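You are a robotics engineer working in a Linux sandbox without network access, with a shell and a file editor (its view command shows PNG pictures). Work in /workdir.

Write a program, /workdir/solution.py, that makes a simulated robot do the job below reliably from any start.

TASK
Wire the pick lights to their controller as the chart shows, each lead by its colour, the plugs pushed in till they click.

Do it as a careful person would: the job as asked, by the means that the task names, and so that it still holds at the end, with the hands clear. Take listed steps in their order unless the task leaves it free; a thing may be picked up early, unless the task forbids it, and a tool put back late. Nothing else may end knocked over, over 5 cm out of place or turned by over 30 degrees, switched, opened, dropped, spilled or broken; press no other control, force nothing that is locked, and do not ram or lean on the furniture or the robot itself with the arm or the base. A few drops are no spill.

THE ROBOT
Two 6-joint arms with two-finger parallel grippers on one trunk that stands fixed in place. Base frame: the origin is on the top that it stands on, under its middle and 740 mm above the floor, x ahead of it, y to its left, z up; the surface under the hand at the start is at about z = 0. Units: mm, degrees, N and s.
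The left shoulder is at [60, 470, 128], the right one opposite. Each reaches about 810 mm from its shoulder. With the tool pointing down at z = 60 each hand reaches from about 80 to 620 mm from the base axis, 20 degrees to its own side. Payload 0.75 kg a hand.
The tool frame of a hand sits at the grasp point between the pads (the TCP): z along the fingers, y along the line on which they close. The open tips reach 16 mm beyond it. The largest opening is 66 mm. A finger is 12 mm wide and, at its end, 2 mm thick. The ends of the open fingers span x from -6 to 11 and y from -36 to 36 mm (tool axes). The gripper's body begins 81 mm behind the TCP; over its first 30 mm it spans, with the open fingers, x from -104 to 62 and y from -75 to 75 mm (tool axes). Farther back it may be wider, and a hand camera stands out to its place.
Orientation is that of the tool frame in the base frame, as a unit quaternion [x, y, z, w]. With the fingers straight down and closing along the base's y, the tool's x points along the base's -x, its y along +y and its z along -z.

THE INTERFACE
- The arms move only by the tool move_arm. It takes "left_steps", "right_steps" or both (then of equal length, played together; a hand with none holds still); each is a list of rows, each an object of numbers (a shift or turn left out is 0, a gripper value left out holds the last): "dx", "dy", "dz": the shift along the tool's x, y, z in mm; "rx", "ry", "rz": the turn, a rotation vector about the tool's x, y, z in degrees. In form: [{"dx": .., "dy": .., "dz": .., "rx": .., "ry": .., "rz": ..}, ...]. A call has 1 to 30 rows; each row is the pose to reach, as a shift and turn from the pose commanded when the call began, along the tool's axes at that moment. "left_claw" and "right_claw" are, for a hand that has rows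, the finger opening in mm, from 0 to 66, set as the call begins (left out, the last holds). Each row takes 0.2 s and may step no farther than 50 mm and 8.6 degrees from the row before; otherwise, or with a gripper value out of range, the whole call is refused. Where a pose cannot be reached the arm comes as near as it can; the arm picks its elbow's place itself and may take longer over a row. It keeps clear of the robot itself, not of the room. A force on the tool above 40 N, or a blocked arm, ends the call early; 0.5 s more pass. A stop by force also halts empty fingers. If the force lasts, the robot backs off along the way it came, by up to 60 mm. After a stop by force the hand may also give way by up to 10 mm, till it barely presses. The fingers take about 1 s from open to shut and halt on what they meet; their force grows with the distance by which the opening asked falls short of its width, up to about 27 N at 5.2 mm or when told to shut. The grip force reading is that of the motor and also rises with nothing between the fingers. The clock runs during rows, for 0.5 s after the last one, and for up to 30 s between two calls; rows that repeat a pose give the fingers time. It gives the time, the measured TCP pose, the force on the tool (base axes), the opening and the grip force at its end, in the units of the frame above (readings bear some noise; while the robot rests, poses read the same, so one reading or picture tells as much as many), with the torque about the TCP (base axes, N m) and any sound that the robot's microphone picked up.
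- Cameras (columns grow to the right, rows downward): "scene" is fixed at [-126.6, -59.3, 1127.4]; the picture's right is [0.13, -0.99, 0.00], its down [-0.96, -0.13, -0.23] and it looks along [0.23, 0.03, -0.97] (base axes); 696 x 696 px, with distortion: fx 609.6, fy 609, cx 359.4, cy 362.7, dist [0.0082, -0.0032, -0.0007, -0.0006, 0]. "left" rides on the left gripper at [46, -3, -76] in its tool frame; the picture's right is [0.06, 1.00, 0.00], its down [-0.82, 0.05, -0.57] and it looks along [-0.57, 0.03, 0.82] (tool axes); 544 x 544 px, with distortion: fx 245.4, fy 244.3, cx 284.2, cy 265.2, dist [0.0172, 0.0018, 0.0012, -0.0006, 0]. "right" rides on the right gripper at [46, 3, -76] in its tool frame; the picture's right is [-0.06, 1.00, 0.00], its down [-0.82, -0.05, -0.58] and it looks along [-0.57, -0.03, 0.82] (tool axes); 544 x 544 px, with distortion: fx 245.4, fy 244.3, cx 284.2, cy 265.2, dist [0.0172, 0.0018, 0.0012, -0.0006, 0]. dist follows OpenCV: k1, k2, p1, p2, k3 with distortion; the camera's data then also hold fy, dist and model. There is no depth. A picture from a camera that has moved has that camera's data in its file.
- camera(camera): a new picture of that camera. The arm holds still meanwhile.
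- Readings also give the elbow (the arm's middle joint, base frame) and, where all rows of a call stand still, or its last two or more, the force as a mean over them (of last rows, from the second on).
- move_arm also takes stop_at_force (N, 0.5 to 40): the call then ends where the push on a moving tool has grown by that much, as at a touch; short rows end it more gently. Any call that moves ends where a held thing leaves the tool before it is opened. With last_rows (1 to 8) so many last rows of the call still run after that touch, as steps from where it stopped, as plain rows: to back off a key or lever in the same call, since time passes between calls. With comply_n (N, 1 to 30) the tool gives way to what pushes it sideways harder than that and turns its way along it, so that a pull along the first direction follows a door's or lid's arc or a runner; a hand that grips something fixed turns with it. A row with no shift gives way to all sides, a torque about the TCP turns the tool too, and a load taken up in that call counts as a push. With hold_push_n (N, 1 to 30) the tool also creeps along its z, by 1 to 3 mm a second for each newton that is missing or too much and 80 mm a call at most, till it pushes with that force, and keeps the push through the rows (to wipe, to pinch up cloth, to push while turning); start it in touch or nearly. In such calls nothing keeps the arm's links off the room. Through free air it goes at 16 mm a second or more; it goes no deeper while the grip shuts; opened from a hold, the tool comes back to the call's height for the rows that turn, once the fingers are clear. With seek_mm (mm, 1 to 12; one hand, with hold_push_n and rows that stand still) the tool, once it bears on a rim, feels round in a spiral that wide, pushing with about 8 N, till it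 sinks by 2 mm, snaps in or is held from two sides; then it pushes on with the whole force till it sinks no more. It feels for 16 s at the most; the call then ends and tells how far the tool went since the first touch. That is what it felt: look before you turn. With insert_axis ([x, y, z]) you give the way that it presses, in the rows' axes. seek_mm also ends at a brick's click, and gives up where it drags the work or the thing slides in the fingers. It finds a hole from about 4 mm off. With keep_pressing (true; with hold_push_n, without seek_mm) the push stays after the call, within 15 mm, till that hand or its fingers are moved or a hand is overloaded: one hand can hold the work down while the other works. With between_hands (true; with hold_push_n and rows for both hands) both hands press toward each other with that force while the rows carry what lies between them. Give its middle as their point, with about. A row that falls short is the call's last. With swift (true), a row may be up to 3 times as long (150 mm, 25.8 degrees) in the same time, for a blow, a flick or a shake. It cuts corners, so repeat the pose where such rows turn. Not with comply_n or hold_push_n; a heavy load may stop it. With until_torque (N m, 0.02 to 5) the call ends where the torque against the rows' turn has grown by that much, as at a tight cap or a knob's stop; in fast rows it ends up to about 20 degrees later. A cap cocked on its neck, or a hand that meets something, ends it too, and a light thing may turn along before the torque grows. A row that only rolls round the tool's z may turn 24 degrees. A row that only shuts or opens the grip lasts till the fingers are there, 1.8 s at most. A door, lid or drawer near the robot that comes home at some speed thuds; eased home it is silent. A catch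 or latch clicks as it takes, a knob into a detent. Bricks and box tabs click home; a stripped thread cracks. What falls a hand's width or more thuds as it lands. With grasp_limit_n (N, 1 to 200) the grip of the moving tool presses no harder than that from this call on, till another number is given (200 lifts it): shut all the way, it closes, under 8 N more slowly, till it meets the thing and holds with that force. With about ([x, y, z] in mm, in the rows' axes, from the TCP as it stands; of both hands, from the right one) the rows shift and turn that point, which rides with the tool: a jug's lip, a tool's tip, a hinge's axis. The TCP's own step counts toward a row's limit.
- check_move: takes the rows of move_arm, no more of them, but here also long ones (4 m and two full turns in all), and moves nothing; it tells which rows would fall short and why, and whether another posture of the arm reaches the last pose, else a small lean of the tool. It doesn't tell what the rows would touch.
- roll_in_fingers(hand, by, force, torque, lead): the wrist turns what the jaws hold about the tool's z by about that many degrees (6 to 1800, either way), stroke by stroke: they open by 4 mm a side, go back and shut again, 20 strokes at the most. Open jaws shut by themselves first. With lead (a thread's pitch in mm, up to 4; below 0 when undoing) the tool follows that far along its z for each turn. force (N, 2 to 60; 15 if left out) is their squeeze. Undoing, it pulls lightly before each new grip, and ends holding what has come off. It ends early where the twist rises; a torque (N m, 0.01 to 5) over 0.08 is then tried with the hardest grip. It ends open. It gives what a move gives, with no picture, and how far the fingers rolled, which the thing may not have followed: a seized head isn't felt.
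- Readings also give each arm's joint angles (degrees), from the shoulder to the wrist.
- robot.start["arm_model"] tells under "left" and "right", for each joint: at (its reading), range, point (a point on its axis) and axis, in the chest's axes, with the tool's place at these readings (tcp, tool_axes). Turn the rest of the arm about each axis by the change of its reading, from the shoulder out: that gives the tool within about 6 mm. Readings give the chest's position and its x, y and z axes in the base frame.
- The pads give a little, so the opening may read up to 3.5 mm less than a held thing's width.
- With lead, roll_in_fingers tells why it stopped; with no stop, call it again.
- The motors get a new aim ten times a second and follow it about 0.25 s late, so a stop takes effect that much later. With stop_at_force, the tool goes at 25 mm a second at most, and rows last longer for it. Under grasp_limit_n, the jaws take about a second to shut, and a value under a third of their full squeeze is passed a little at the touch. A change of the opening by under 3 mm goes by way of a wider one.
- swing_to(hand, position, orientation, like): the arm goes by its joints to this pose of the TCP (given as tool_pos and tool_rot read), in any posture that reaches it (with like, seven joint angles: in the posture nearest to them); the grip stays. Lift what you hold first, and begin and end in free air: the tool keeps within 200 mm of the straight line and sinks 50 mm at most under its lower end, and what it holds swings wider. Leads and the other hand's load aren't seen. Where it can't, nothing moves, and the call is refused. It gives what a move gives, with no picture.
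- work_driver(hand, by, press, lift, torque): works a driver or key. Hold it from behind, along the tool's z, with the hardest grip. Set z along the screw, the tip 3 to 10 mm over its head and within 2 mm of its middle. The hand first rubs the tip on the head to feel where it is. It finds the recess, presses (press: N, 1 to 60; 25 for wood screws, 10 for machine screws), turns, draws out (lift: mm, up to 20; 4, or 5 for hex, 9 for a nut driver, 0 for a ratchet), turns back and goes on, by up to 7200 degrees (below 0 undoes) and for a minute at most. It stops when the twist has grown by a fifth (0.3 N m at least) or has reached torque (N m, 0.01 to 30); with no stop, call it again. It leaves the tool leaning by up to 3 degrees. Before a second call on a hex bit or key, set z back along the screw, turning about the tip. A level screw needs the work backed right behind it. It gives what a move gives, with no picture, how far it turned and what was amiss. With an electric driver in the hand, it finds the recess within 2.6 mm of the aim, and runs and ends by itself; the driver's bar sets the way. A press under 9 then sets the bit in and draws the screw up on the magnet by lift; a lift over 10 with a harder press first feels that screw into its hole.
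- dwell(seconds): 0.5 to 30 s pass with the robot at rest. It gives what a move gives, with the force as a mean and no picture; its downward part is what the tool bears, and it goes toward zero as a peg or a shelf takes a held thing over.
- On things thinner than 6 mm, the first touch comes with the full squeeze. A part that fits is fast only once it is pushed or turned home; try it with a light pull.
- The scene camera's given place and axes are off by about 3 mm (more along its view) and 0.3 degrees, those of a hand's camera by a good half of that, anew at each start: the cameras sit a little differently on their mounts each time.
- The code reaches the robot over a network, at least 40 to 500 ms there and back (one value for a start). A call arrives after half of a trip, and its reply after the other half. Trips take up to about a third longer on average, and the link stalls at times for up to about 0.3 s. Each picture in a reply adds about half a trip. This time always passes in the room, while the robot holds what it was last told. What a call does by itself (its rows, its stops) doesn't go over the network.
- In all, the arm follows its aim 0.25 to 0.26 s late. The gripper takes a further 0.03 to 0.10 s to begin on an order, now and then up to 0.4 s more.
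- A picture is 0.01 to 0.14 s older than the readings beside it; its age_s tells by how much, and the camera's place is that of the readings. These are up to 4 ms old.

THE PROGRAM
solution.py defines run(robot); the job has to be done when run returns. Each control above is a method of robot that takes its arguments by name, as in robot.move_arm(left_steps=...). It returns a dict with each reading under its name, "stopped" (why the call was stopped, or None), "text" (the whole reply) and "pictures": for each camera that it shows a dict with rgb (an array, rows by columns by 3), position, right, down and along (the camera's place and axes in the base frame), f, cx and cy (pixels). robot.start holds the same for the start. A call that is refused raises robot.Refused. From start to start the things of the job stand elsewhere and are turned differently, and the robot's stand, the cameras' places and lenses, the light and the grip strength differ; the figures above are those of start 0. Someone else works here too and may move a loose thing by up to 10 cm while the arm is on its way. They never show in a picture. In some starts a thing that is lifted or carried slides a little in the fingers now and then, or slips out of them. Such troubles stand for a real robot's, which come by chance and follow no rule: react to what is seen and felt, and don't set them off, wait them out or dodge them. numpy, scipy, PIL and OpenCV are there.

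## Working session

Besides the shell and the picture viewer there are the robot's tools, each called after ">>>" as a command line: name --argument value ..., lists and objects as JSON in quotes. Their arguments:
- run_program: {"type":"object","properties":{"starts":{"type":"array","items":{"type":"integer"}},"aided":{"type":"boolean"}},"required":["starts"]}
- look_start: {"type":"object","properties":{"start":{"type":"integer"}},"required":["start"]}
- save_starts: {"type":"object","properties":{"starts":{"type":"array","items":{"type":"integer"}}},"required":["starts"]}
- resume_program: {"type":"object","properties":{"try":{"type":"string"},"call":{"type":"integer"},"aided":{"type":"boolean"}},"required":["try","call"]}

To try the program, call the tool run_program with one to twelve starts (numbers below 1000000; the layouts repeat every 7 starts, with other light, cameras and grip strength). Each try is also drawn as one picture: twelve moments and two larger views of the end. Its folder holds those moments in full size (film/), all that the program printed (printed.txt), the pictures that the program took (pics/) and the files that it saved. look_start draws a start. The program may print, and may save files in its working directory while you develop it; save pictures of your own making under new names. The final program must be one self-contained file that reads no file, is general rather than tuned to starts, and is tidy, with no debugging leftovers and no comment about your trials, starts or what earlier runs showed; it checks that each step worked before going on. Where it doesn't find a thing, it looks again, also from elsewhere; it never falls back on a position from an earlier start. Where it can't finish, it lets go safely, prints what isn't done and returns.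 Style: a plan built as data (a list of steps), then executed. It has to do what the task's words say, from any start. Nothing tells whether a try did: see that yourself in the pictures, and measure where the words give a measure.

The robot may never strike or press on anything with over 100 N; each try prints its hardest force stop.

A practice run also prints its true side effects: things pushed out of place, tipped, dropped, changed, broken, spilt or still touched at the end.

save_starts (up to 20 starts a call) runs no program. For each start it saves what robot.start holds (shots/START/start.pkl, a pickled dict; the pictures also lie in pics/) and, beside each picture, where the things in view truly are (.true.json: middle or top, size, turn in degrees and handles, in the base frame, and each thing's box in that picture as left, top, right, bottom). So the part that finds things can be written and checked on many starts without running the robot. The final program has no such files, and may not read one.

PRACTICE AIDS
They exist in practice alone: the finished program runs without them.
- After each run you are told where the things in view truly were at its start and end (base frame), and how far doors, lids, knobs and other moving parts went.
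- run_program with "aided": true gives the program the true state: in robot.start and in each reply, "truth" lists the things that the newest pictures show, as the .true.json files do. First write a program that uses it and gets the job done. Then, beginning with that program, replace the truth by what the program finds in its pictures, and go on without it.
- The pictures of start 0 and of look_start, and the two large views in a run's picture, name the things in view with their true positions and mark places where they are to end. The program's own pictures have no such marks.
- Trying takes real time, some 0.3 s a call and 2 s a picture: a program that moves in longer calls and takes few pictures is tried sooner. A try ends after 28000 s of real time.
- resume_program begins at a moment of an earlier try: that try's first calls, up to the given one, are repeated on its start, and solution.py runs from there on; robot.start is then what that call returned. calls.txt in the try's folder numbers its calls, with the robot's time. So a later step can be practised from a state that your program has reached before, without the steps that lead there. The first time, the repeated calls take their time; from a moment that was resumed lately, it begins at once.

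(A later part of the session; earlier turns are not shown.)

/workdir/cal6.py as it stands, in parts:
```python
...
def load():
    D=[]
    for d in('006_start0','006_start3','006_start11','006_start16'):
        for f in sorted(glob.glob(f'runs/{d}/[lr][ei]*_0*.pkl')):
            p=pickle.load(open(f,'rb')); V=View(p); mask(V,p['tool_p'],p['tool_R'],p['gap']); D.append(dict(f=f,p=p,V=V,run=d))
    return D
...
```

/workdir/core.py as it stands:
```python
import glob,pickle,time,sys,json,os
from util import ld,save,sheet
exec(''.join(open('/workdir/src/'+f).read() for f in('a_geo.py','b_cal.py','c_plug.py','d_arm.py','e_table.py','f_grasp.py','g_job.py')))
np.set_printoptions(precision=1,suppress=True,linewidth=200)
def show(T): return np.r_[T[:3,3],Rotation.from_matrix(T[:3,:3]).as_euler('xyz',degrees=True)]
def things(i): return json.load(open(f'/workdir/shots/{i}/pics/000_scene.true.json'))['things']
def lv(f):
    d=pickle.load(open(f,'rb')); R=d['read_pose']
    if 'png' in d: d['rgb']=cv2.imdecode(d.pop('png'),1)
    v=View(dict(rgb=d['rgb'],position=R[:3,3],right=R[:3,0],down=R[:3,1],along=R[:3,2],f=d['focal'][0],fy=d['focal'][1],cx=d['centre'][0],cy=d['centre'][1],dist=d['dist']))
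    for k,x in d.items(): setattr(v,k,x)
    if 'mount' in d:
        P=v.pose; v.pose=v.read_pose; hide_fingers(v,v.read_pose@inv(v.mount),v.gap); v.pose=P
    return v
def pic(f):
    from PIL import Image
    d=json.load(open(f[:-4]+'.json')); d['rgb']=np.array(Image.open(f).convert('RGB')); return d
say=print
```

```bash
cd /workdir; cat osim.py; grep -v "match" os/55.txt | head -70 | cut -c1-200
```

```text
"""offline planner test: planar cables, ideal arms"""
import os; os.environ['OMP_NUM_THREADS']='1'; os.environ['OPENBLAS_NUM_THREADS']='1'
import core; from core import *
import copy
cv2.setNumThreads(1)
LINES=[]
def say(*a): LINES.append(' '.join(map(str,a)))
for n in('note','keep','keepmap','limit','summary'): setattr(core,n,lambda *a:None)
core.say=say; core.print=say
START=pickle.load(open('shots/0/start.pkl','rb'))
PAR=dict(K=17000,rest=0.,plug=4,lifted=5)
L=np.r_[24,np.full(18,16.6),24]; N=len(L)
class Cable:
    def __init__(s,mid,h):
        t=np.cumsum(L)-L/2; arc=141.; a=(L.sum()-arc)/2
        s.q=np.r_[mid+45*np.array([-np.sin(h),np.cos(h)]),h+np.pi+np.pi*np.clip((t-a)/arc,0,1)]
        s.q0=s.q.copy(); s.pin=[None,None]; s.port=[None,None]; s.lift=[0,0]; s.grab=None
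    def pts(s,q=None):
        q=s.q if q is None else q
        return q[:2]+np.vstack([[0,0],np.cumsum(L[:,None]*np.c_[np.cos(q[2:]),np.sin(q[2:])],0)])
    def plug(s,e):
        p=s.pts()[-e]; return flat(p[0],p[1],34 if s.port[e] is not None else 6.5+s.lift[e],np.degrees(s.q[-1] if e else s.q[2]-np.pi))
    def twist(s,first):  # turning of the cable beyond that of a plain U, given wrapped headings
        hs=[heading_of(s.plug(e)) for e in(0,1)]
        return round((np.degrees(s.q[-1]-s.q[2])-(hs[1]-hs[0])-(180 if first==0 else -180))/360)
    def relax(s,n=8):
        p0=s.pts(); mu=np.r_[PAR['plug'],np.ones(N-1),PAR['plug']]*1.0
        for e in(0,1):
            if s.pin[e] is not None: m=int(round(PAR['lifted']*min(1.2,(max(s.lift[e],0)/50)**.4)))+1; mu[slice(-m,None) if e else slice(0,m)]=0.05
        D=np.c_[np.zeros((N-1,2)),np.diff(np.eye(N),axis=0)]; K=PAR['K']/16.6
        for it in range(n):
            q=s.q; p=s.pts(); J=np.zeros((N+1,2,N+2)); J[:,0,0]=J[:,1,1]=1
            tri=np.tri(N+1,N,-1); J[:,0,2:]=tri*(-L*np.sin(q[2:])); J[:,1,2:]=tri*(L*np.cos(q[2:]))
            d=p-p0; w=mu/(np.linalg.norm(d,axis=1)+(3,1,.3,.1)[min(it,3)]); r=d.copy()
            for e in(0,1):
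                if s.pin[e] is not None: w[-e]=300; r[-e]=p[-e]-s.pin[e][:2]
            if s.grab is not None: i=s.grab[0]; w[i]=300; r[i]=p[i]-s.grab[1]
            H=np.einsum('i,ija,ijb->ab',w,J,J)+K*D.T@D; g=np.einsum('i,ija,ij->a',w,J,r)+K*D.T@(D@(q-PAR['rest']*s.q0))
            for c,R in(((0,0),55),((60,470),80),((60,-470),80)):
                v=p-c; dist=np.linalg.norm(v,axis=1)
                for i in np.flatnonzero(dist<R): j=v[i]/dist[i]@J[i]; H+=30*np.outer(j,j); g+=30*j*(dist[i]-R)
            for i in np.flatnonzero(p[:,0]>232): j=J[i,0]; H+=30*np.outer(j,j); g+=30*j*(p[i,0]-232)
            for e in(0,1):
                if s.pin[e] is not None:
                    k=-1 if e else 2; a=q[k]-(0 if e else np.pi)-s.pin[e][2]; H[k,k]+=1e6; g[k]+=1e6*((a+np.pi)%(2*np.pi)-np.pi)
            if s.grab is not None: k=2+s.grab[0]; H[k,k]+=3e3; g[k]+=3e3*(q[k]-s.grab[2])
            dq=-np.linalg.solve(H+np.diag(np.r_[0,0,np.full(N,300.)]),g); s.q=q+dq/max(1,np.abs(dq[2:]).max()/0.25)
NOM=dict(red=(150,-120),green=(150,100),blue=(90,210),yellow=(90,-240))
def layout(rng):
    W={}
    for c in LEADS:
        while 1:
            k=Cable(NOM[c]+rng.uniform(-1,1,2)*(80,110),np.radians(rng.uniform(-40,40))); p=k.pts()
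            nose=np.array([apply(k.plug(e),(x,0,0))[:2] for e in(0,1) for x in(27,10,-10)])
            if nose[:,0].max()>236 or np.linalg.norm(np.r_[p,nose],axis=1).min()<57 or min(np.linalg.norm(np.r_[p,nose]-(60,y),axis=1).min() for y in(470,-470))<85: continue
            if all(np.linalg.norm(nose[:,None]-o.pts(),axis=2).min()>14 and np.linalg.norm(p[:,None]-o.nose,axis=2).min()>14 and np.linalg.norm(nose[:,None]-o.nose,axis=2).min()>22 for o in W.values()): break
        k.nose=nose; W[c]=k
    return W
class Rob:
    start=START
    class Refused(Exception): pass
BASE={h:lv(next(f for f in sorted(glob.glob('runs/029_start200/v*.pkl')) if pickle.load(open(f,'rb')).get('hand')==h)) for h in HANDS}
def trial(seed,drop=0.,W=None):
    rng=np.random.default_rng(seed); PAR.update(dict(zip(('K','rest','plug','lifted'),[(35000,1,16,7),(17000,1,2,7),(70000,1,6,9),(17000,0,6,5),(100000,1,12,9)][seed%5]))); LINES.clear(); W=W or layout(rng); job=Job(Rob()); S=dict(held=None,min=dict(mast=99,base=99,rail=99),tension=0,shots=[],picks=0,tugs=0)
    job.wiring={c:(2*i+1,2*i+2) for i,c in enumerate(LEADS)}
    job.calibration=Calibration({h:a.chain for h,a in job.arms.items()},np.array([[278,274],[278,114],[278,-56],[278,-226],[278,-386.]]))
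    job.calibration.add=lambda *a,**k:True; job.calibration.sightings=[Sighting(0,0,0,0)]
    def let(arm):
        k,e,_=S['held']; S['held']=None; k.lift[e]=0
        if k.port[e] is None: k.pin[e]=None; k.relax(); k.relax()
    def send(arm,commands,claw):
        if claw is not None:
            if claw>15 and S['held'] and arm.gap<15.5: let(arm)
            if claw>15 and S.get('cable'): k=S.pop('cable'); k.grab=None; k.relax(); k.relax()
            if claw==0:
                tip=apply(arm.tool,FINGER_TIP)
                d,c,e=min((np.linalg.norm((apply(k.plug(e),(-8,0,0))-tip)[:2]),c,e) for c,k in W.items() for e in(0,1))
                arm.gap=15 if d<15 else 0
                if d>=15:
                    d2,c2,i=min((np.linalg.norm(p-tip[:2]),c,i) for c,k in W.items() for i,p in enumerate(k.pts()[:-1]))
                    if d2<14: arm.gap=3.3; S['cable']=W[c2]; W[c2].grab=[i,W[c2].pts()[i],W[c2].q[2+i]]; S['off']=W[c2].pts()[i]-tip[:2]; S['tugs']+=1; S['shots'].append({c:k.pts() for c,k in W.items()})
                if d<15: S['held']=W[c],e,inv(arm.tool)@W[c].plug(e); S['picks']+=1; S['shots'].append({c:k.pts() for c,k in W.items()})
            else: arm.gap=claw
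        for q in commands:
            a0=arm.angles
            for t in((.5,1) if np.abs(q-a0).max()>.01 else()):
                arm.angles=a0+(q-a0)*t; T=arm.tool; m=S['min']
                for n,v in(('mast',mast_clearance(T,arm.gap)),('base',base_clearance(T,arm.gap,arm.chain.points[0]) if T[2,3]<190 else 99),('rail',rail_clearance(T,arm.gap,job.calibration.rail()))):
                    if v<m[n]:
                        m[n]=v
                        if v<-2: say('CLEAR',n,round(v),arm.hand,show(T))
                if S.get('cable') and arm.gap==3.3: S['cable'].grab[1]=apply(T,FINGER_TIP)[:2]+S['off']; S['cable'].relax()
                if S['held'] and arm.gap==15:
                    k,e,ih=S['held']; P=T@ih
                    if k.port[e] is None:
                        k.pin[e]=np.r_[P[:2,3],np.radians(heading_of(P))]; k.lift[e]=P[2,3]-6.5; k.relax()
                        if k.port[1-e] is not None: S['tension']=max(S['tension'],np.linalg.norm(k.pin[0][:2]-k.pin[1][:2]))
                        if P[2,3]>40 and rng.random()<drop: say('DROP',show(P)); let(arm); arm.gap=0
    def press(arm,target,line,force):
        if force>0 and S['held']:
            k,e,_=S['held']; port=min(range(10),key=lambda p:np.linalg.norm(job.calibration.port(p)[:3,3]-line[:3,3]))
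            send(arm,[arm.posture(job.seat(port)@inv(S['held'][2]),arm.angles)],None); k.port[e]=port; arm.clicked=True
    def look(arm):
        v=copy.copy(BASE[arm.hand]); v.tool=arm.tool; v.pose=v.tool@v.mount; v.masks={}; hide_fingers(v,v.tool,arm.gap)
        for c,k in W.items():
            m=np.zeros(v.gray.shape,np.uint8); p=np.c_[k.pts()[1:-1],np.full(N-1,3)]
            for a,b in zip(p,p[1:]):
                z=v.local(np.array([a,b]))[:,2]
                if z.min()>20: cv2.line(m,*map(tuple,v.project(np.array([a,b])).round().astype(int).tolist()),1,max(1,int(4.5*245/z.mean())))
            for e in(0,1): m|=plug_patch(v,k.plug(e),-0.5)
            v.masks[c]=m.astype(np.float32)
        return v
    def fit(views,colour,guess,spread):
        P=min((W[colour].plug(e) for e in(0,1)),key=lambda P:np.linalg.norm(P[:3,3]-guess[:3,3]))
        d=difference(P,guess)
        if S['held'] and np.linalg.norm(d[:3])<15: return Fit(guess,.8)
        return Fit(P,.8) if np.linalg.norm(d[:3])<15 and np.linalg.norm(d[3:])<35 else Fit(guess,.1)
    Arm.send,Arm.press,Arm.look,core.fit_plug=send,press,look,fit; core.JOINT_LAG=np.zeros(6)
    for h in HANDS: job.park(h)
    S['min']=dict(mast=99,base=99,rail=99); LINES.clear()
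    for h in HANDS[::-1]: job.look_at_table(job.arms[h],*TABLE_LOOKS[0])
    undone=carry_out(job,job.wiring_plan()); undone+=carry_out(job,[Step('park',job.park,(h,),3) for h in HANDS])
    ok=all(sorted(p if p is not None else -1 for p in k.port)==list(job.wiring[c]) for c,k in W.items())
    tw={c:k.twist(int(k.port[0]>k.port[1])) for c,k in W.items() if None not in k.port}; tw={c:t for c,t in tw.items() if t}
    S['shots'].append({c:k.pts() for c,k in W.items()})
    os.makedirs('os',exist_ok=True); open(f'os/{seed}.txt','w').write('\n'.join(LINES)); pickle.dump(S['shots'],open(f'os/{seed}.pkl','wb'))
    tr=[l[9:70] for l in LINES if l.startswith('TROUBLE')]
    print(seed,'ok' if ok else 'FAIL','picks',S['picks'],'span %.0f'%S['tension'],'tugs',S['tugs'],*(['TWIST',tw] if tw else[]),*['CLEAR %s %.0f'%x for x in S['min'].items() if x[1]<dict(mast=-2,base=-10.5,rail=-16.5)[x[0]]],*(['troubles',len(tr),set(tr)] if tr else[]),flush=True)
def draw(seeds,last=16):
    rows=[]
    for seed in seeds:
        ims=[]; seed,first,n=(seed.split(':')+['0',last])[:3] if seed.count(':')!=1 else seed.split(':')+[5]
        for i,sh in list(enumerate(pickle.load(open(f'os/{seed}.pkl','rb'))))[int(first):int(first)+int(n)]:
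            im=np.full((150,300,3),30,np.uint8); px=lambda p:np.round(np.c_[150-p[:,1]/3,95-p[:,0]/3]).astype(np.int32)
            cv2.circle(im,(150,95),17,(120,120,120),-1); cv2.line(im,(0,16),(300,16),(120,120,120)); cv2.rectangle(im,(0,0),(299,149),(70,70,70))
            for c,p in sh.items():
                col=dict(green=(0,200,0),red=(255,60,60),blue=(80,120,255),yellow=(255,255,0))[c]; q=px(p); cv2.polylines(im,[q],0,col,1,16)
                cv2.circle(im,tuple(q[0].tolist()),3,col,-1); cv2.circle(im,tuple(q[-1].tolist()),3,col,1)
            cv2.putText(im,f'{seed}:{i}',(2,145),0,0.4,(255,255,255)); ims.append(im)
        while len(ims)%5: ims.append(ims[0]*0)
        rows+=[np.hstack(ims[i:i+5]) for i in range(0,len(ims),5)]
    save('s',np.vstack(rows))
if __name__=='__main__':
    if sys.argv[1]=='draw': draw(sys.argv[2:],int(os.environ.get('LAST',20)))
    else:
        for seed in eval(sys.argv[1]):
            t=time.time(); trial(seed,float(os.environ.get('DROP',0)))
STEP make room for the yellow lead
STEP plug in both ends of the yellow lead
  pick yellow [ 161.  -313.5    6.5    0.     0.   -10. ] Grasp(hand='right', turn=0, lean=15, roll=0, back=5, opening=30, rise=1)
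   hover [ 162.6 -313.2    6.5    0.     0.    -5.5] 0.80
   near [ 162.6 -313.2    6.5    0.     0.    -5.5] 0.80 Grasp(hand='right', turn=0, lean=6, roll=0, back=5, opening=30, rise=1)
   in hand [ 0.  0.  0.  0.  0. -0.] tips [-5.  0. -5.] 0.80
  lay down [ 160.  -310.     6.5    0.     0.     0. ]
  pick yellow [ 159.5 -307.5    6.5    0.     0.     0. ] Grasp(hand='right', turn=0, lean=15, roll=0, back=5, opening=30, rise=1)
   hover [ 160.  -310.     6.5    0.     0.    -1.3] 0.80
   near [ 160.  -310.     6.5    0.     0.    -1.3] 0.80 Grasp(hand='right', turn=0, lean=6, roll=0, back=5, opening=30, rise=1)
   in hand [ 0.  0.  0.  0.  0. -0.] tips [-5.  0. -5.] 0.80
  lay down [ 160.  -310.     6.5    0.     0.     0. ]
  pick yellow [ 159.5 -307.5    6.5    0.     0.     0. ] Grasp(hand='right', turn=0, lean=15, roll=0, back=5, opening=30, rise=1)
   hover [ 160.  -310.     6.5    0.     0.    -1.5] 0.80
   near [ 160.  -310.     6.5    0.     0.    -1.5] 0.80 Grasp(hand='right', turn=0, lean=6, roll=0, back=5, opening=30, rise=1)
   in hand [-0.  0.  0. -0.  0. -0.] tips [-5. -0. -5.] 0.80
  lay down [ 160.  -310.     6.5    0.     0.     0. ]
  pick yellow [ 159.5 -307.5    6.5    0.     0.     0. ] Grasp(hand='right', turn=0, lean=15, roll=0, back=5, opening=30, rise=1)
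   hover [ 160.  -310.     6.5    0.     0.    -1.6] 0.80
   near [ 160.  -310.     6.5    0.     0.    -1.6] 0.80 Grasp(hand='right', turn=0, lean=6, roll=0, back=5, opening=30, rise=1)
   in hand [ 0.  0.  0. -0.  0.  0.] tips [-5. -0. -5.] 0.80
  lay down [ 160.  -310.     6.5    0.     0.     0. ]
  pick yellow [ 159.5 -307.5    6.5    0.     0.     0. ] Grasp(hand='right', turn=0, lean=15, roll=0, back=5, opening=30, rise=1)
   hover [ 160.  -310.     6.5    0.     0.    -1.6] 0.80
   near [ 160.  -310.     6.5    0.     0.    -1.6] 0.80 Grasp(hand='right', turn=0, lean=6, roll=0, back=5, opening=30, rise=1)
   in hand [ 0.  0.  0.  0.  0. -0.] tips [-5. -0. -5.] 0.80
  lay down [ 160.  -310.     6.5    0.     0.     0. ]
  pick yellow [ 159.5 -307.5    6.5    0.     0.     0. ] Grasp(hand='right', turn=0, lean=15, roll=0, back=5, opening=30, rise=1)
   hover [ 160.  -310.     6.5    0.     0.    -1.6] 0.80
   near [ 160.  -310.     6.5    0.     0.    -1.6] 0.80 Grasp(hand='right', turn=0, lean=6, roll=0, back=5, opening=30, rise=1)
   in hand [0. 0. 0. 0. 0. 0.] tips [-5.  0. -5.] 0.80
  lay down [ 160.  -310.     6.5    0.     0.     0. ]
  pick yellow [ 159.5 -307.5    6.5    0.     0.     0. ] Grasp(hand='right', turn=0, lean=15, roll=0, back=5, opening=30, rise=1)
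   hover [ 160.  -310.     6.5    0.     0.    -1.6] 0.80
   near [ 160.  -310.     6.5    0.     0.    -1.6] 0.80 Grasp(hand='right', turn=0, lean=6, roll=0, back=5, opening=30, rise=1)
   in hand [0. 0. 0. 0. 0. 0.] tips [-5.  0. -5.] 0.80
  lay down [ 160.  -310.     6.5    0.     0.     0. ]
  pick yellow [ 159.5 -307.5    6.5    0.     0.     0. ] Grasp(hand='right', turn=0, lean=15, roll=0, back=5, opening=30, rise=1)
   hover [ 160.  -310.     6.5    0.     0.    -1.7] 0.80
   near [ 160.  -310.     6.5    0.     0.    -1.7] 0.80 Grasp(hand='right', turn=0, lean=6, roll=0, back=5, opening=30, rise=1)
   in hand [ 0. -0.  0.  0.  0.  0.] tips [-5. -0. -5.] 0.80
  lay down [ 160.  -310.     6.5    0.     0.     0. ]
  pick yellow [ 159.5 -307.5    6.5    0.     0.     0. ] Grasp(hand='right', turn=0, lean=15, roll=0, back=5, opening=30, rise=1)
   hover [ 160.  -310.     6.5    0.     0.    -1.7] 0.80
   near [ 160.  -310.     6.5    0.     0.    -1.7] 0.80 Grasp(hand='right', turn=0, lean=6, roll=0, back=5, opening=30, rise=1)
   in hand [ 0. -0.  0. -0.  0. -0.] tips [-5. -0. -5.] 0.80
  lay down [ 160.  -310.     6.5    0.     0.     0. ]
  pick yellow [ 159.5 -307.5    6.5    0.     0.     0. ] Grasp(hand='right', turn=0, lean=15, roll=0, back=5, opening=30, rise=1)
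   hover [ 160.  -310.     6.5    0.     0.    -1.7] 0.80
   near [ 160.  -310.     6.5    0.     0.    -1.7] 0.80 Grasp(hand='right', turn=0, lean=6, roll=0, back=5, opening=30, rise=1)
   in hand [-0.  0.  0.  0.  0.  0.] tips [-5. -0. -5.] 0.80
  lay down [ 160.  -310.     6.5    0.     0.     0. ]
  pick yellow [ 159.5 -307.5    6.5    0.     0.     0. ] Grasp(hand='right', turn=0, lean=15, roll=0, back=5, opening=30, rise=1)
   hover [ 160.  -310.     6.5    0.     0.    -1.8] 0.80
   near [ 160.  -310.     6.5    0.     0.    -1.8] 0.80 Grasp(hand='right', turn=0, lean=6, roll=0, back=5, opening=30, rise=1)
   in hand [0. 0. 0. 0. 0. 0.] tips [-5.  0. -5.] 0.80
  lay down [ 160.  -310.     6.5    0.     0.     0. ]
  pick yellow [ 159.5 -307.5    6.5    0.     0.     0. ] Grasp(hand='right', turn=0, lean=15, roll=0, back=5, opening=30, rise=1)
   hover [ 160.  -310.     6.5    0.     0.    -1.8] 0.80
   near [ 160.  -310.     6.5    0.     0.    -1.8] 0.80 Grasp(hand='right', turn=0, lean=6, roll=0, back=5, opening=30, rise=1)
   in hand [0. 0. 0. 0. 0. 0.] tips [-5.  0. -5.] 0.80
  lay down [ 160.  -310.     6.5    0.     0.     0. ]
  pick yellow [ 159.5 -307.5    6.5    0.     0.     0. ] Grasp(hand='right', turn=0, lean=15, roll=0, back=5, opening=30, rise=1)
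   hover [ 160.  -310.     6.5    0.     0.    -1.8] 0.80
   near [ 160.  -310.     6.5    0.     0.    -1.8] 0.80 Grasp(hand='right', turn=0, lean=6, roll=0, back=5, opening=30, rise=1)
   in hand [0. 0. 0. 0. 0. 0.] tips [-5. -0. -5.] 0.80
  lay down [ 160.  -310.     6.5    0.     0.     0. ]
  pick yellow [ 159.5 -307.5    6.5    0.     0.     0. ] Grasp(hand='right', turn=0, lean=15, roll=0, back=5, opening=30, rise=1)
   hover [ 160.  -310.     6.5    0.     0.    -1.8] 0.80
   near [ 160.  -310.     6.5    0.     0.    -1.8] 0.80 Grasp(hand='right', turn=0, lean=6, roll=0, back=5, opening=30, rise=1)
```

```bash
cd /workdir; cat src/f_grasp.py; sed -n 205,232p src/g_job.py; cat src/faults.py; cat src/dev.py
```

```text
# ---------------------------------------------------------------- ways to hold a plug

FINGER_TIP = np.array([4.0, 0, 16])  # the middle of the fingers' ends, in the tool's frame


class Grasp(namedtuple("Grasp", "hand turn lean roll back opening rise", defaults=(0, 15, 0, 5, 30, 1))):
    """The fingertips pinch a plug's sides `back` behind its middle and end `rise` above its underside."""

    def tool(self, plug):
        tilt = hand_pose((0, 0, 0), heading_of(plug) + self.turn, self.lean, self.roll)
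        corners = apply(tilt, list(itertools.product((-5.2, 5.2), (-self.opening / 2, self.opening / 2), [0])))
        tips = apply(flat(*plug[:3, 3], heading_of(plug)), (-self.back, 0, self.rise - BODY[2] - corners[:, 2].min()))
        return pose(tips) @ tilt @ pose(-FINGER_TIP)

    def carried(self, plug):
        """The tool's pose with the plug, held this way, in that place; a lifted plug lines up with the pads."""
        return self._replace(roll=0).tool(plug)

    @property
    def firm(self):
        """Whether a plug held this way can be pushed into a port."""
        return self.turn == 0 and 5 <= self.lean and abs(self.roll) <= 10 and self.rise < 3 and self.back < 12


# Turn, lean and roll of the hand, the handiest first.
TILTS = sorted(itertools.product((0, 180), (15, 6, 25, -5, -20), (0, 10, -10, 20, -20, 30, -30)),
               key=lambda tilt: tilt[0] / 60 + abs(tilt[1] - 15) / 10 + abs(tilt[2]) / 8)
# Back, opening and rise of the fingers, the best first: the last two reach over a cable and take the boot.
PINCHES = [(5, 30, 1), (5, 23, 1), (1, 23, 1), (9, 23, 1), (5, 26, 5.5), (19, 20, 1)]


def gripper_points(opening):
    fingers = [(x, opening / 2 + thick * side, z) for side in (0, 1) for z, thick, ends in
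               ((16, 2, (-1.3, 9.2)), (-15, 11, (-13, 21)), (-47, 20, (-24, 32))) for x in ends]
    body = [(x, y * side, z) for side in (0, 0.5, 1) for z in (-72, -111)
            for x, y in ((-104, 30), (-32, 75), (32, 75), (72, 22))]
    points = np.array(fingers + body)
    return np.vstack([points, points * (1, -1, 1)])


def mast_clearance(tool, opening):
    points = apply(tool, gripper_points(opening))
    return (np.linalg.norm(points[:, :2], axis=1) - np.interp(points[:, 2], (60, 70, 110, 130), (52, 38, 38, 25))).min()


def base_clearance(tool, opening, shoulder):
    return np.linalg.norm((apply(tool, gripper_points(opening)) - shoulder)[:, :2], axis=1).min() - 92


def rail_clearance(tool, opening, rail):
    """How far the hand keeps from the boxes and from the chart behind them."""
    x, _, z = apply(inv(rail) @ tool, gripper_points(opening)).T
    return min(np.maximum(-x, z - 88).min(), np.maximum(80 - x, z - 265).min())


def free_pinch(view, plug, grasp, failed):
    """The grasp with its fingers set where no other lead lies under them or between them and the plug."""
    taken = np.max([view.mask(colour) for colour in LEADS], 0) * (1 - plug_patch(view, plug, 1.2))

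    def cost(rank):
        back, opening, rise = PINCHES[rank]
        inner = 9 if back < BODY[0] else 5.5
        spots = [(x - back, side * y, 2.5 - BODY[2]) for x in range(-7, 8) for side in (-1, 1)
                 for y in np.arange(inner, opening / 2 + 3.5)]
        covered = sample(taken, view.project(apply(flat(*plug[:3, 3], heading_of(plug)), spots))[None]).sum()
        tried = sum(other[-3:] == PINCHES[rank] for other in failed)
        return rank + 6 * tried + (min(covered, 4) + covered / 15 if rise > 3 else min(covered, 20))

    back, opening, rise = PINCHES[min(range(len(PINCHES)) if abs(grasp.roll) <= 10 else range(1, 4), key=cost)]
    return grasp._replace(back=back, opening=opening, rise=rise)



    def spot(self, colour, plug, grasp, near, port=None, avoid=(), heading=0):
        """A free place next to `near` where this grasp can lay the plug down: within reach of its lead's other
        plug and on its own side of that, outside the loops of the leads to avoid, and fit to go into the port."""
        grid = np.array(list(itertools.product(range(10, 171, 10), range(-400, 401, 10), range(-60, 61, 20))), float)
        places, turns = np.c_[grid[:, :2], np.full(len(grid), self.level + BODY[2])], grid[:, 2]
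        ways = np.c_[np.cos(np.radians(turns)), np.sin(np.radians(turns)), 0 * turns]
        room = self.table.room(colour, plug)(places[:, None] + ways[:, None] * np.arange(-24, 25, 6)[:, None]).min(1)
        cost = np.linalg.norm(places - near, axis=1) + np.abs(turns - heading) + 8 * np.maximum(0, 24 - room)
        for other in avoid:
            cost += 1000 * self.in_loop(other, places, 30)
        for other in self.wiring[colour]:
            if other in self.entered:
                cost += 1000 * (np.linalg.norm(places - self.seat(other)[:3, 3], axis=1) > SLACK)
        loose = self.loose_plugs(colour)
        if len(loose) == 2:
            side, other = max(zip((-1, 1), loose), key=lambda pair: distance(pair[1], plug))
            cost += 2000 * (side * (places[:, 1] - other[1, 3]) < 45)
        arm, fallback = self.arms[grasp.hand], None
        within = (arm.side * places[:, 1] > -CROSSING) & (np.linalg.norm(places, axis=1) > 110)
        for index in np.flatnonzero(within)[np.argsort(cost[within])][:400]:
            place = flat(*places[index], turns[index])
            if self.usable(grasp.hand, grasp.carried(place), 40):
                if port is None or any(self.serves(Grasp(hand), port) and all(
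                        self.usable(hand, Grasp(hand).tool(place @ pose(turn=(0, 0, turn))), 60) for turn in (-25, 25))
                        for hand in HANDS):
                    return place
                fallback = place if fallback is None else fallback


# practice only: fault injection
MODE = dict(drop=0.08, scramble=3, blind=1.0)
_run = run
def run(robot):
    rng = np.random.default_rng(int(abs(sum(robot.start['right_tool_pos']) * 1000 + sum(robot.start['left_tool_pos']) * 77)))
    if rng.random() < MODE['blind']:
        print('blind')
        old = Job.overviews
        def overviews(self):
            g = old(self); next(g); pairs = list(g)
            b = np.array([[278,274],[278,114],[278,-56],[278,-226],[278,-386.]])
            print([''.join('-B'[find_buttons(v) is not None] + '-C'[bool(read_chart(v, b))] + ' ' for v in p) for p in pairs])
            yield from pairs
        Job.overviews = overviews
    old_travel = Job.travel; drops = [0]
    def travel(self, arm, target, height=TRAVEL_HEIGHT, claw=None):
        if self.held and self.held[1].hand == arm.hand and sys._getframe(1).f_code.co_name != 'let_go' and rng.random() < MODE['drop'] and drops[0] < 4 and self.faults:
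            drops[0] += 1
            share = rng.uniform(0.1, 1.0)
            mid = between(raised(arm.tool, height), raised(target, height), share)
            while mast_clearance(mid, arm.gap) < 25: mid[0, 3] += 5
            old_travel(self, arm, mid, height)
            arm.grip(24); arm.grip(0)
            raise Trouble('INJECTED drop %s %s' % (self.held[0], mid[:3, 3].round()))
        return old_travel(self, arm, target, height, claw)
    Job.travel = travel; Job.faults = True
    old_plan = Job.wiring_plan
    def wiring_plan(self):
        self.faults = False
        for colour in rng.permutation(LEADS)[:MODE['scramble']]:
            colour = str(colour)
            try:
                plugs = [p for p in self.find_plugs(colour) if self.handy(p)]
                if not plugs: continue
                plug = plugs[rng.integers(len(plugs))]
                with self.table.changing(colour):
                    grasp, _ = self.pick(colour, plug, next(self.grasps(plug)))
                    for _ in range(300):
                        place = flat(*(plug[:2, 3] + rng.uniform(-130, 130, 2)), rng.uniform(10, 50), rng.uniform(-100, 100))
                        if place[0, 3] > -30 and self.usable(grasp.hand, grasp.carried(place), 40): break
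                    print('scramble', colour, show(place)[[0, 1, 2, 5]])
                    self.travel(self.arms[grasp.hand], grasp.carried(place), height=CARRY_HEIGHT)
                    self.release(self.arms[grasp.hand])
            except Trouble as t:
                print('scramble trouble', t); self.let_go()
        if MODE['scramble']:
            for hand in HANDS: self.look_at_table(self.arms[hand], *TABLE_LOOKS[0])
        self.faults = True
        return old_plan(self)
    Job.wiring_plan = wiring_plan
    _run(robot)
import pickle, time, sys
np.set_printoptions(precision=1,suppress=True,linewidth=200)
OUT=open('log.txt','w'); LOG=[]; NV=[0]; LINES=[]
def say(*a):
    print(*a,file=OUT,flush=True); LINES.append(' '.join(map(str,a)))
def note(s,target,force=None):
    r=s.reply; f=sys._getframe(2); tag=f.f_code.co_name+('<'+f.f_back.f_code.co_name if f.f_code.co_name=='travel' else '')
    extra=[l for l in r['text'].split('\n') if not l.startswith(('left_','right_','chest','time_s','left joints','right joints','hardest','stops so'))]
    if len(LOG)>650: pickle.dump(LOG,open('log.pkl','wb')); raise SystemError('too long')
    LOG.append(dict(hand=s.hand,tag=tag,target=target,tool=s.tool,lead=s.lead,angles=s.angles,force=force,F=s.force,gap=s.gap,t=r['time_s'],extra=extra))
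    say('%.0f'%r['time_s'],s.hand[0],tag,'' if force is None else force,target[:3,3].round(),'err',difference(s.tool,target),'F',s.force.round(),'gap',s.gap,*['!! '+e[:200] for e in extra])
def keep(v):
    d={k:getattr(v,k) for k in('pose','read_pose','focal','centre','dist','hand','angles','gap','mount','tool') if hasattr(v,k)}; d['png']=cv2.imencode('.png',v.rgb)[1]
    pickle.dump(d,open('v%03d.pkl'%NV[0],'wb')); v.n=NV[0]; say('   view',NV[0]); NV[0]+=1
def keepmap(t):
    m=t.maps; im=np.dstack([m['blue'],m['green']*.7+m['yellow'],m['red']+m['yellow']])[::-1,::-1]
    cv2.imwrite('map%03d.png'%(NV[0]-1),(im.clip(0,1)*255).astype(np.uint8))
def show(T): return np.r_[T[:3,3],Rotation.from_matrix(T[:3,:3]).as_euler('xyz',degrees=True)]
def limit(job):
    if sum('TROUBLE' in l and 'INJECTED' not in l for l in LINES)>9: summary(job); raise SystemError('too many troubles')
def summary(job):
    pickle.dump(LOG,open('log.pkl','wb'))
    c=lambda w:sum(w in l for l in LINES)
    print('picks',c('  pick '),'touches',c('   touch'),'shoves',c(' shove ')//2,'troubles',c('TROUBLE'),'pulls',c('  pull ')//4,'views',NV[0])
```

```bash
cd /workdir; head -40 os/55.txt | cut -c1-200; python3 - <<'E'
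import pickle,numpy as np
s=pickle.load(open('os/55.pkl','rb'))
print(s[0]['yellow'].round(), s[3]['yellow'].round())
E
sed -n 244,268p src/g_job.py; cat core.py
```

```text
      match [207.5 237.  -30. ] 0.99
      match [159.5 162.  -30. ] 0.96
      match [ 140. -111.   10.] 0.99
      match [ 156.5 -198.    10. ] 0.98
      match [ 42.5 213.  -30. ] 0.95
      match [ -7. 135. -40.] 0.90
      match [ 161.  -313.5  -10. ] 1.00
      match [ 170. -225.  -10.] 0.98
STEP make room for the yellow lead
      match [207.5 237.  -30. ] 0.99
      match [159.5 162.  -30. ] 0.96
      match [ 141.5 -111.    10. ] 0.99
      match [ 156.5 -198.    10. ] 0.98
      match [ 42.5 213.  -30. ] 0.95
      match [ -7. 135. -40.] 0.90
      match [ 161.  -313.5  -10. ] 1.00
      match [ 170. -225.  -10.] 0.98
STEP plug in both ends of the yellow lead
      match [ 161.  -313.5  -10. ] 1.00
      match [ 170. -225.  -10.] 0.98
      match [ 161.  -313.5  -10. ] 1.00
      match [ 170. -225.  -10.] 0.98
  pick yellow [ 161.  -313.5    6.5    0.     0.   -10. ] Grasp(hand='right', turn=0, lean=15, roll=0, back=5, opening=30, rise=1)
      match [ 170.  -223.5    0. ] 1.00
      match [ 167. -315.  -10.] 0.97
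   hover [ 162.6 -313.2    6.5    0.     0.    -5.5] 0.80
   near [ 162.6 -313.2    6.5    0.     0.    -5.5] 0.80 Grasp(hand='right', turn=0, lean=6, roll=0, back=5, opening=30, rise=1)
   in hand [ 0.  0.  0.  0.  0. -0.] tips [-5.  0. -5.] 0.80
      match [ 170.  -223.5    0. ] 1.00
      match [ 167. -315.  -10.] 0.97
  lay down [ 160.  -310.     6.5    0.     0.     0. ]
      match [ 159.5 -307.5    0. ] 1.00
      match [ 170. -225.  -10.] 0.98
      match [ 159.5 -307.5    0. ] 1.00
      match [ 170. -225.  -10.] 0.98
  pick yellow [ 159.5 -307.5    6.5    0.     0.     0. ] Grasp(hand='right', turn=0, lean=15, roll=0, back=5, opening=30, rise=1)
      match [ 158. -309.    0.] 1.00
      match [ 170.  -223.5    0. ] 1.00
   hover [ 160.  -310.     6.5    0.     0.    -1.3] 0.80
   near [ 160.  -310.     6.5    0.     0.    -1.3] 0.80 Grasp(hand='right', turn=0, lean=6, roll=0, back=5, opening=30, rise=1)
[[ 171. -224.]
 [ 147. -221.]
 [ 131. -220.]
 [ 114. -218.]
 [  98. -217.]
 [  81. -215.]
 [  65. -214.]
 [  48. -217.]
 [  34. -225.]
 [  24. -238.]
 [  20. -254.]
 [  21. -271.]
 [  28. -286.]
 [  41. -297.]
 [  56. -303.]
 [  73. -305.]
 [  89. -306.]
 [ 106. -308.]
 [ 122. -309.]
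 [ 139. -311.]
 [ 163. -313.]] [[ 171. -224.]
 [ 147. -222.]
 [ 130. -220.]
 [ 114. -219.]
 [  97. -217.]
 [  81. -215.]
 [  64. -213.]
 [  48. -215.]
 [  34. -224.]
 [  23. -237.]
 [  18. -253.]
 [  19. -269.]
 [  26. -284.]
 [  38. -296.]
 [  53. -302.]
 [  70. -304.]
 [  86. -306.]
 [ 103. -308.]
 [ 119. -309.]
 [ 136. -309.]
 [ 160. -310.]]
        self.travel(arm, pose((0, 0, 42)) @ grasp.tool(plug), claw=44)
        views = [arm.look()]
        self.table.update(views[0], [self.seat(port) for port in self.entered])
        near = [seen for seen in self.loose_plugs(colour) if distance(seen, plug) < 25]
        fits = [fit_plug(views, colour, guess, (5, 5, 1.5, 5, 5, 12)) for guess in near + [plug]]
        fit = max(fits, key=lambda fit: fit.share)
        say("   hover", show(fit.pose), "%.2f" % fit.share)  #DBG
        if fit.share < GOOD_FIT:
            raise Trouble(f"the {colour} plug is no longer where it was seen")
        grasp = free_pinch(views[0], fit.pose, grasp, self.failed)
        if not self.takes(grasp, fit.pose):
            grasp = next((free_pinch(views[0], fit.pose, other, self.failed) for other in self.grasps(fit.pose)
                          if other[:2] == grasp[:2]), grasp)
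        self.failed.append(grasp)
        if not self.takes(grasp, fit.pose):
            raise Trouble(f"the {colour} plug is out of this hand's reach")
        arm.go(grasp.tool(fit.pose @ APPROACH), step=12, claw=grasp.opening, hold=1)
        views.append(arm.look())
        lying = flat(*fit.pose[:2, 3], self.level + BODY[2], heading_of(fit.pose))
        fit = fit_plug(views, colour, lying, (5, 5, 1.5, 5, 5, 5))
        say("   near", show(fit.pose), "%.2f" % fit.share, grasp)  #DBG
        if fit.share < GOOD_FIT:
            raise Trouble(f"the {colour} plug has moved")
        plug = raised(fit.pose, self.level + BODY[2] - 1.5)
        arm.go(grasp.tool(plug @ pose((0, 0, 5))), grasp.tool(plug), step=4)
import glob,pickle,time,sys,json,os
from util import ld,save,sheet
exec(''.join(open('/workdir/src/'+f).read() for f in('a_geo.py','b_cal.py','c_plug.py','d_arm.py','e_table.py','f_grasp.py','g_job.py')))
np.set_printoptions(precision=1,suppress=True,linewidth=200)
def show(T): return np.r_[T[:3,3],Rotation.from_matrix(T[:3,:3]).as_euler('xyz',degrees=True)]
def things(i): return json.load(open(f'/workdir/shots/{i}/pics/000_scene.true.json'))['things']
def lv(f):
    d=pickle.load(open(f,'rb')); R=d['read_pose']
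    if 'png' in d: d['rgb']=cv2.imdecode(d.pop('png'),1)
    v=View(dict(rgb=d['rgb'],position=R[:3,3],right=R[:3,0],down=R[:3,1],along=R[:3,2],f=d['focal'][0],fy=d['focal'][1],cx=d['centre'][0],cy=d['centre'][1],dist=d['dist']))
    for k,x in d.items(): setattr(v,k,x)
    if 'mount' in d:
        P=v.pose; v.pose=v.read_pose; hide_fingers(v,v.read_pose@inv(v.mount),v.gap); v.pose=P
    return v
def pic(f):
    from PIL import Image
    d=json.load(open(f[:-4]+'.json')); d['rgb']=np.array(Image.open(f).convert('RGB')); return d
say=print
```

```bash
cd /workdir; cat src/d_arm.py; sed -n 1,75p src/b_cal.py
```

```text
# ---------------------------------------------------------------- moving an arm

# Friction holds each joint back by about this much from where it is told to go.
JOINT_LAG = np.array([0.2, 0.6, 0.47, 0.2, 0.25, 0.22])
JOINT_STIFFNESS = np.array([1.05, 15, 12, 1.05, 2.1, 0.14])  # N m for each degree
ELBOW_ROOM = {"left": 180, "right": 72}  # how far an elbow may swing out sideways; on the right is a wall
WORK_BEND, LEAST_BEND = 37, 28  # how much an elbow is bent at the least: at work, and on its way
WRIST = 197  # how far the wrist lies behind the grasp point
ROW_KEYS = ("dx", "dy", "dz", "rx", "ry", "rz")


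class Trouble(Exception):
    """A step did not work."""


def hand_pose(place, heading=0.0, lean=0.0, roll=0.0):
    """The tool pointing down, its camera facing along the heading and its fingers leaning that way."""
    return flat(*place, heading) @ pose(turn=(roll, 0, 0)) @ pose(turn=(0, 180 - lean, 0))


def hand_heading(tool):
    return np.degrees(np.arctan2(-tool[0, 1], tool[1, 1]))


def between(first, last, share):
    """A pose between two poses of a hand; its heading turns by way of straight ahead, never of straight back."""
    headings = hand_heading(first), hand_heading(last)
    first, last = (moved(tool, np.r_[np.zeros(5), -heading]) for tool, heading in zip((first, last), headings))
    tool = moved(first, share * difference(last, first))
    return moved(tool, np.r_[np.zeros(5), np.interp(share, (0, 1), headings)])


def raised(tool, height):
    return pose((0, 0, max(0, height - tool[2, 3]))) @ tool


class Arm:
    """Moves one arm in true poses, making up for its joint offsets and its friction."""

    def __init__(self, robot, hand, chain):
        self.robot, self.hand, self.chain = robot, hand, chain
        self.side = 1 if hand == "left" else -1
        self.calibration = None
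        self.clicked = False
        self.read(robot.start)
        self.lead = np.zeros(6)  # the commanded joint angles less the ones that are read

    def read(self, reply):
        value = lambda name: np.array(reply[f"{self.hand}_{name}"], float)
        self.reading = frame(value("tool_pos"), Rotation.from_quat(value("tool_rot")))
        self.angles = value("joint angles")[JOINTS]
        refined = self.chain.solve(self.reading, self.angles) if self.angles[2] > 20 else None
        self.angles = self.angles if refined is None else refined
        self.gap = float(value("finger_gap"))
        self.force = value("wrist_force")  #DBG
        self.clicked |= any(sound in str(reply.get("heard")) for sound in ("snap", "click"))
        self.reply = reply  #DBG

    @property
    def offsets(self):
        return self.calibration.offsets(self.hand) if self.calibration else np.zeros(6)

    @property
    def tool(self):
        return self.chain.forward(self.angles + self.offsets)[0]

    def cramped(self, angles):
        return self.side * (self.chain.elbow(angles) - self.chain.points[0])[1] > ELBOW_ROOM[self.hand]

    def reaches(self, target):
        """Whether the arm takes this pose with its elbow bent and every joint well within its range."""
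        x, y, _ = apply(target, (0, 0, -WRIST)) - self.chain.points[0]
        swing = np.degrees(np.arctan2(y, x))
        seed = np.array([-self.side * swing, 10, 100, 0, 65, -self.side * (swing - hand_heading(target))])
        angles = self.chain.solve(target, seed)
        return (angles is not None and np.abs(angles - seed).max() < 80 and not self.cramped(angles)
                and angles[2] > WORK_BEND and (np.abs(angles - self.chain.limits.T) > 8).all()
                and (self.chain.limits[:, 0] < angles).all() and (angles < self.chain.limits[:, 1]).all())

    def posture(self, target, angles):
        """Joint angles for the target; the tool leans as far as a cramped or a stretched elbow needs."""
        across = np.cross((0, 0, 1), target[:3, 3] - self.chain.points[0])
        axis = unit(across) if np.linalg.norm(across) < 400 else -unit(across)
        for tilt in range(40):
            found = self.chain.solve(moved(target, np.r_[0, 0, 0, tilt * axis]), angles)
            if found is not None and found[2] > LEAST_BEND and not self.cramped(found):
                return found
        raise Trouble(f"the {self.hand} arm cannot reach {target[:3, 3].round()}")

    def go(self, *targets, step=30.0, claw=None, hold=0):
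        """Moves in straight lines through the given poses."""
        here, angles, offsets = self.tool, self.angles, self.offsets
        turned, lead, commands = angles, self.lead, []
        for target in targets:
            change = difference(target, here)
            count = int(np.ceil(max(1e-3, np.linalg.norm(change[:3]) / step, np.linalg.norm(change[3:]) / 7)))
            for i in range(1, count + 1):
                angles = self.posture(moved(here, change * i / count), angles + offsets) - offsets
                moving = np.abs(angles - turned) > 0.04
                lead = np.where(moving, np.sign(angles - turned) * JOINT_LAG, lead)
                turned = np.where(moving, angles, turned)
                commands.append(angles + lead)
            here = target
        began = self.angles
        self.send(commands + commands[-1:] * hold, claw)
        travel = np.abs(self.angles - began)
        self.lead = np.where(travel > 5, lead, np.where(travel > 0.12, (self.lead + lead) / 2, self.lead))
        note(self, here)  #DBG
        if distance(self.tool, here) > 14:
            self.lead = lead
            raise Trouble(f"the {self.hand} hand did not get to {here[:3, 3].round()}")

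    def press(self, target, line, force):
        """Goes toward the target with the joints' springs wound up so as to push along the x axis of `line`."""
        angles = self.posture(target, self.angles + self.offsets)
        point, way = line[:3, 3], line[:3, 0]
        onward = self.posture(pose(4 * np.sign(force) * way) @ target, angles) - angles
        torques = np.degrees(self.chain.forward(angles)[1].T @ np.r_[way, np.cross(point, way)]) * force / 1000
        start = self.angles + self.lead
        end = angles - self.offsets + np.clip(onward / 0.1, -1, 1) * JOINT_LAG + torques / JOINT_STIFFNESS
        self.send([start + (end - start) * share for share in (0.35, 0.7, 1)], None)
        note(self, target, force)  #DBG

    def bend(self):
        """Draws in an arm that is stretched out; the hand keeps its height and its tilt."""
        if self.angles[2] < LEAST_BEND - 4:
            angles = self.angles + (WORK_BEND + 8 - self.angles[2]) * np.array([0, -0.55, 1, 0, -0.45, 0])
            tool = self.chain.forward(angles)[0]
            self.read(self.robot.swing_to(hand=self.hand, position=tool[:3, 3].tolist(),
                                          orientation=Rotation.from_matrix(tool[:3, :3]).as_quat().tolist(),
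                                          like=np.insert(angles, 2, 0).tolist()))
            self.lead = np.clip(angles - self.angles, -1, 1)
            note(self, tool)  #DBG
            if self.angles[2] < LEAST_BEND:
                raise Trouble(f"the {self.hand} arm is still stretched out")

    def grip(self, opening):
        """Moves the fingers alone."""
        self.send([self.angles + self.lead] * 6, opening)
        note(self, self.tool)  #DBG

    def send(self, commands, claw):
        """Plays joint commands as rows, in as few calls as the limits allow."""
        start, steps = self.angles + self.lead, []
        for before, after in zip([start] + commands, commands):
            change = difference(self.chain.forward(after)[0], self.chain.forward(before)[0])
            count = int(max(np.linalg.norm(change[:3]) / 45, np.linalg.norm(change[3:]) / 8)) + 1
            steps += [before + (after - before) * i / count for i in range(1, count + 1)]
        for first in range(0, len(steps), 30):
            origin = inv(self.chain.forward(start)[0])
            rows = [origin @ self.chain.forward(angles)[0] for angles in steps[first:first + 30]]
            call = {self.hand + "_steps": [dict(zip(ROW_KEYS, difference(row, np.eye(4)).tolist())) for row in rows]}
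            if claw is not None:
                call[self.hand + "_claw"] = float(claw)
            reply = self.robot.move_arm(**call)
            self.read(reply)
            start = steps[first + len(rows) - 1]
            self.lead = start - self.angles
            if "out of reach" in reply["text"] and np.abs(self.lead).max() > 1:
                self.lead = np.zeros(6)
                start = self.angles
            if reply["stopped"]:
                self.lead = np.zeros(6)
                note(self, self.tool)  #DBG
                raise Trouble(reply["stopped"])

    def look(self):
        view = View(self.robot.camera(camera=self.hand)["pictures"][self.hand])
        view.hand, view.angles, view.gap = self.hand, self.angles, self.gap
        view.mount = inv(self.reading) @ view.read_pose
        hide_fingers(view, self.reading, self.gap)
        if self.calibration:
            self.calibration.place(view)
        keep(view)  #DBG
        return view


# ---------------------------------------------------------------- the arms' geometry and the rail

HANDS = ("left", "right")
JOINTS = [0, 1, 3, 4, 5, 6]
BOXES, CONTROLLER = 5, 2
# A box's frame lies on the table under the middle of its face; x points into the box.
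PORT_SIDE, PORT_HEIGHT, PORT_SIZE = 26.0, 34.0, (6.82, 4.9)
BUTTON, BUTTON_HEIGHTS = np.array([42.0, -26.0]), (74.0, 85.0)
FINGER_OUTLINE = np.array([[5, 0, 17], [-6, 0, 17], [-32, 0, -47], [-33, 2, -62],
                           [-33, 80, -62], [18, 80, -31], [18, 18, -31]], float)


class Chain:
    """The kinematics of one arm."""

    def __init__(self, start, hand):
        model = start["arm_model"][hand]
        chest = np.array(start["chest position"])
        self.zero = np.array(model["at"])[JOINTS]
        self.points = np.array(model["point"])[JOINTS] + chest
        self.axes = unit(np.array(model["axis"])[JOINTS])
        self.limits = np.array(model["range"])[JOINTS]
        self.tool = frame(model["tcp"] + chest, Rotation.from_matrix(np.array(model["tool_axes"]).T))

    def forward(self, angles):
        """The tool's pose and the joints' twists."""
        link, axes, points = np.eye(4), [], []
        for axis, point, angle in zip(self.axes, self.points, angles - self.zero):
            axes.append(link[:3, :3] @ axis)
            points.append(apply(link, point))
            step = pose(turn=axis * angle)
            step[:3, 3] = point - step[:3, :3] @ point
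            link = link @ step
        return link @ self.tool, screws(np.array(axes), np.array(points))

    def elbow(self, angles):
        place = self.points[2]
        for joint in (1, 0):
            place = self.points[joint] + apply(pose(turn=self.axes[joint] * (angles - self.zero)[joint]),
                                               place - self.points[joint])
        return place

    def solve(self, target, angles):
        """The joint angles next to the given ones that reach the target, or None."""
        for _ in range(30):
            tool, twists = self.forward(angles)
            slope = np.r_[twists[:3] + np.cross(twists[3:].T, tool[:3, 3]).T, np.degrees(twists[3:])]
            change = np.linalg.lstsq(slope, difference(target, tool), rcond=None)[0]
            angles = angles + change / max(1, np.abs(change).max() / 20)
            if np.abs(change).max() < 1e-3:
                return angles
        return None


def rectangle(middle, wide, high, kind, counts, trim):
    """Edge rows of a rectangle: bright inside (kind 1), dark inside (-1) or a thin bright line (0)."""
    middle, wide, high = (np.array(v, float) for v in (middle, wide, high))
    return np.array([np.r_[middle + sign * out + t * along, -sign * (kind or 1) * unit(out), unit(along), kind == 0]
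                     for along, out, count in ((wide, high, counts[0]), (high, wide, counts[1]))
                     for sign in (-1, 1) for t in np.linspace(-trim, trim, count)])


def box_edges(box):
    """The ports and the name plate of a pick light, or the ports and the display of the controller."""
    if box == CONTROLLER:
        top = rectangle((41.12, 23.1, 83), (0, 23.3, 0), (12.08, 0, 0), -1, (14, 8), 0.7)
    else:
        top = rectangle((13.63, 0, 70), (0, 45, 0), (9.75, 0, 0), 1, (20, 8), 0.85)
    ports = [rectangle((0, side, PORT_HEIGHT), (0, PORT_SIZE[0], 0), (0, 0, PORT_SIZE[1]),
                       -(box == CONTROLLER), (6, 4), 0.7) for side in (PORT_SIDE, -PORT_SIDE)]
    return np.vstack([np.c_[rows, np.tile((box, 3 * box + part), (len(rows), 1))]
                      for part, rows in enumerate([top] + ports)])


RAIL_EDGES = np.vstack([box_edges(box) for box in range(BOXES)])
```

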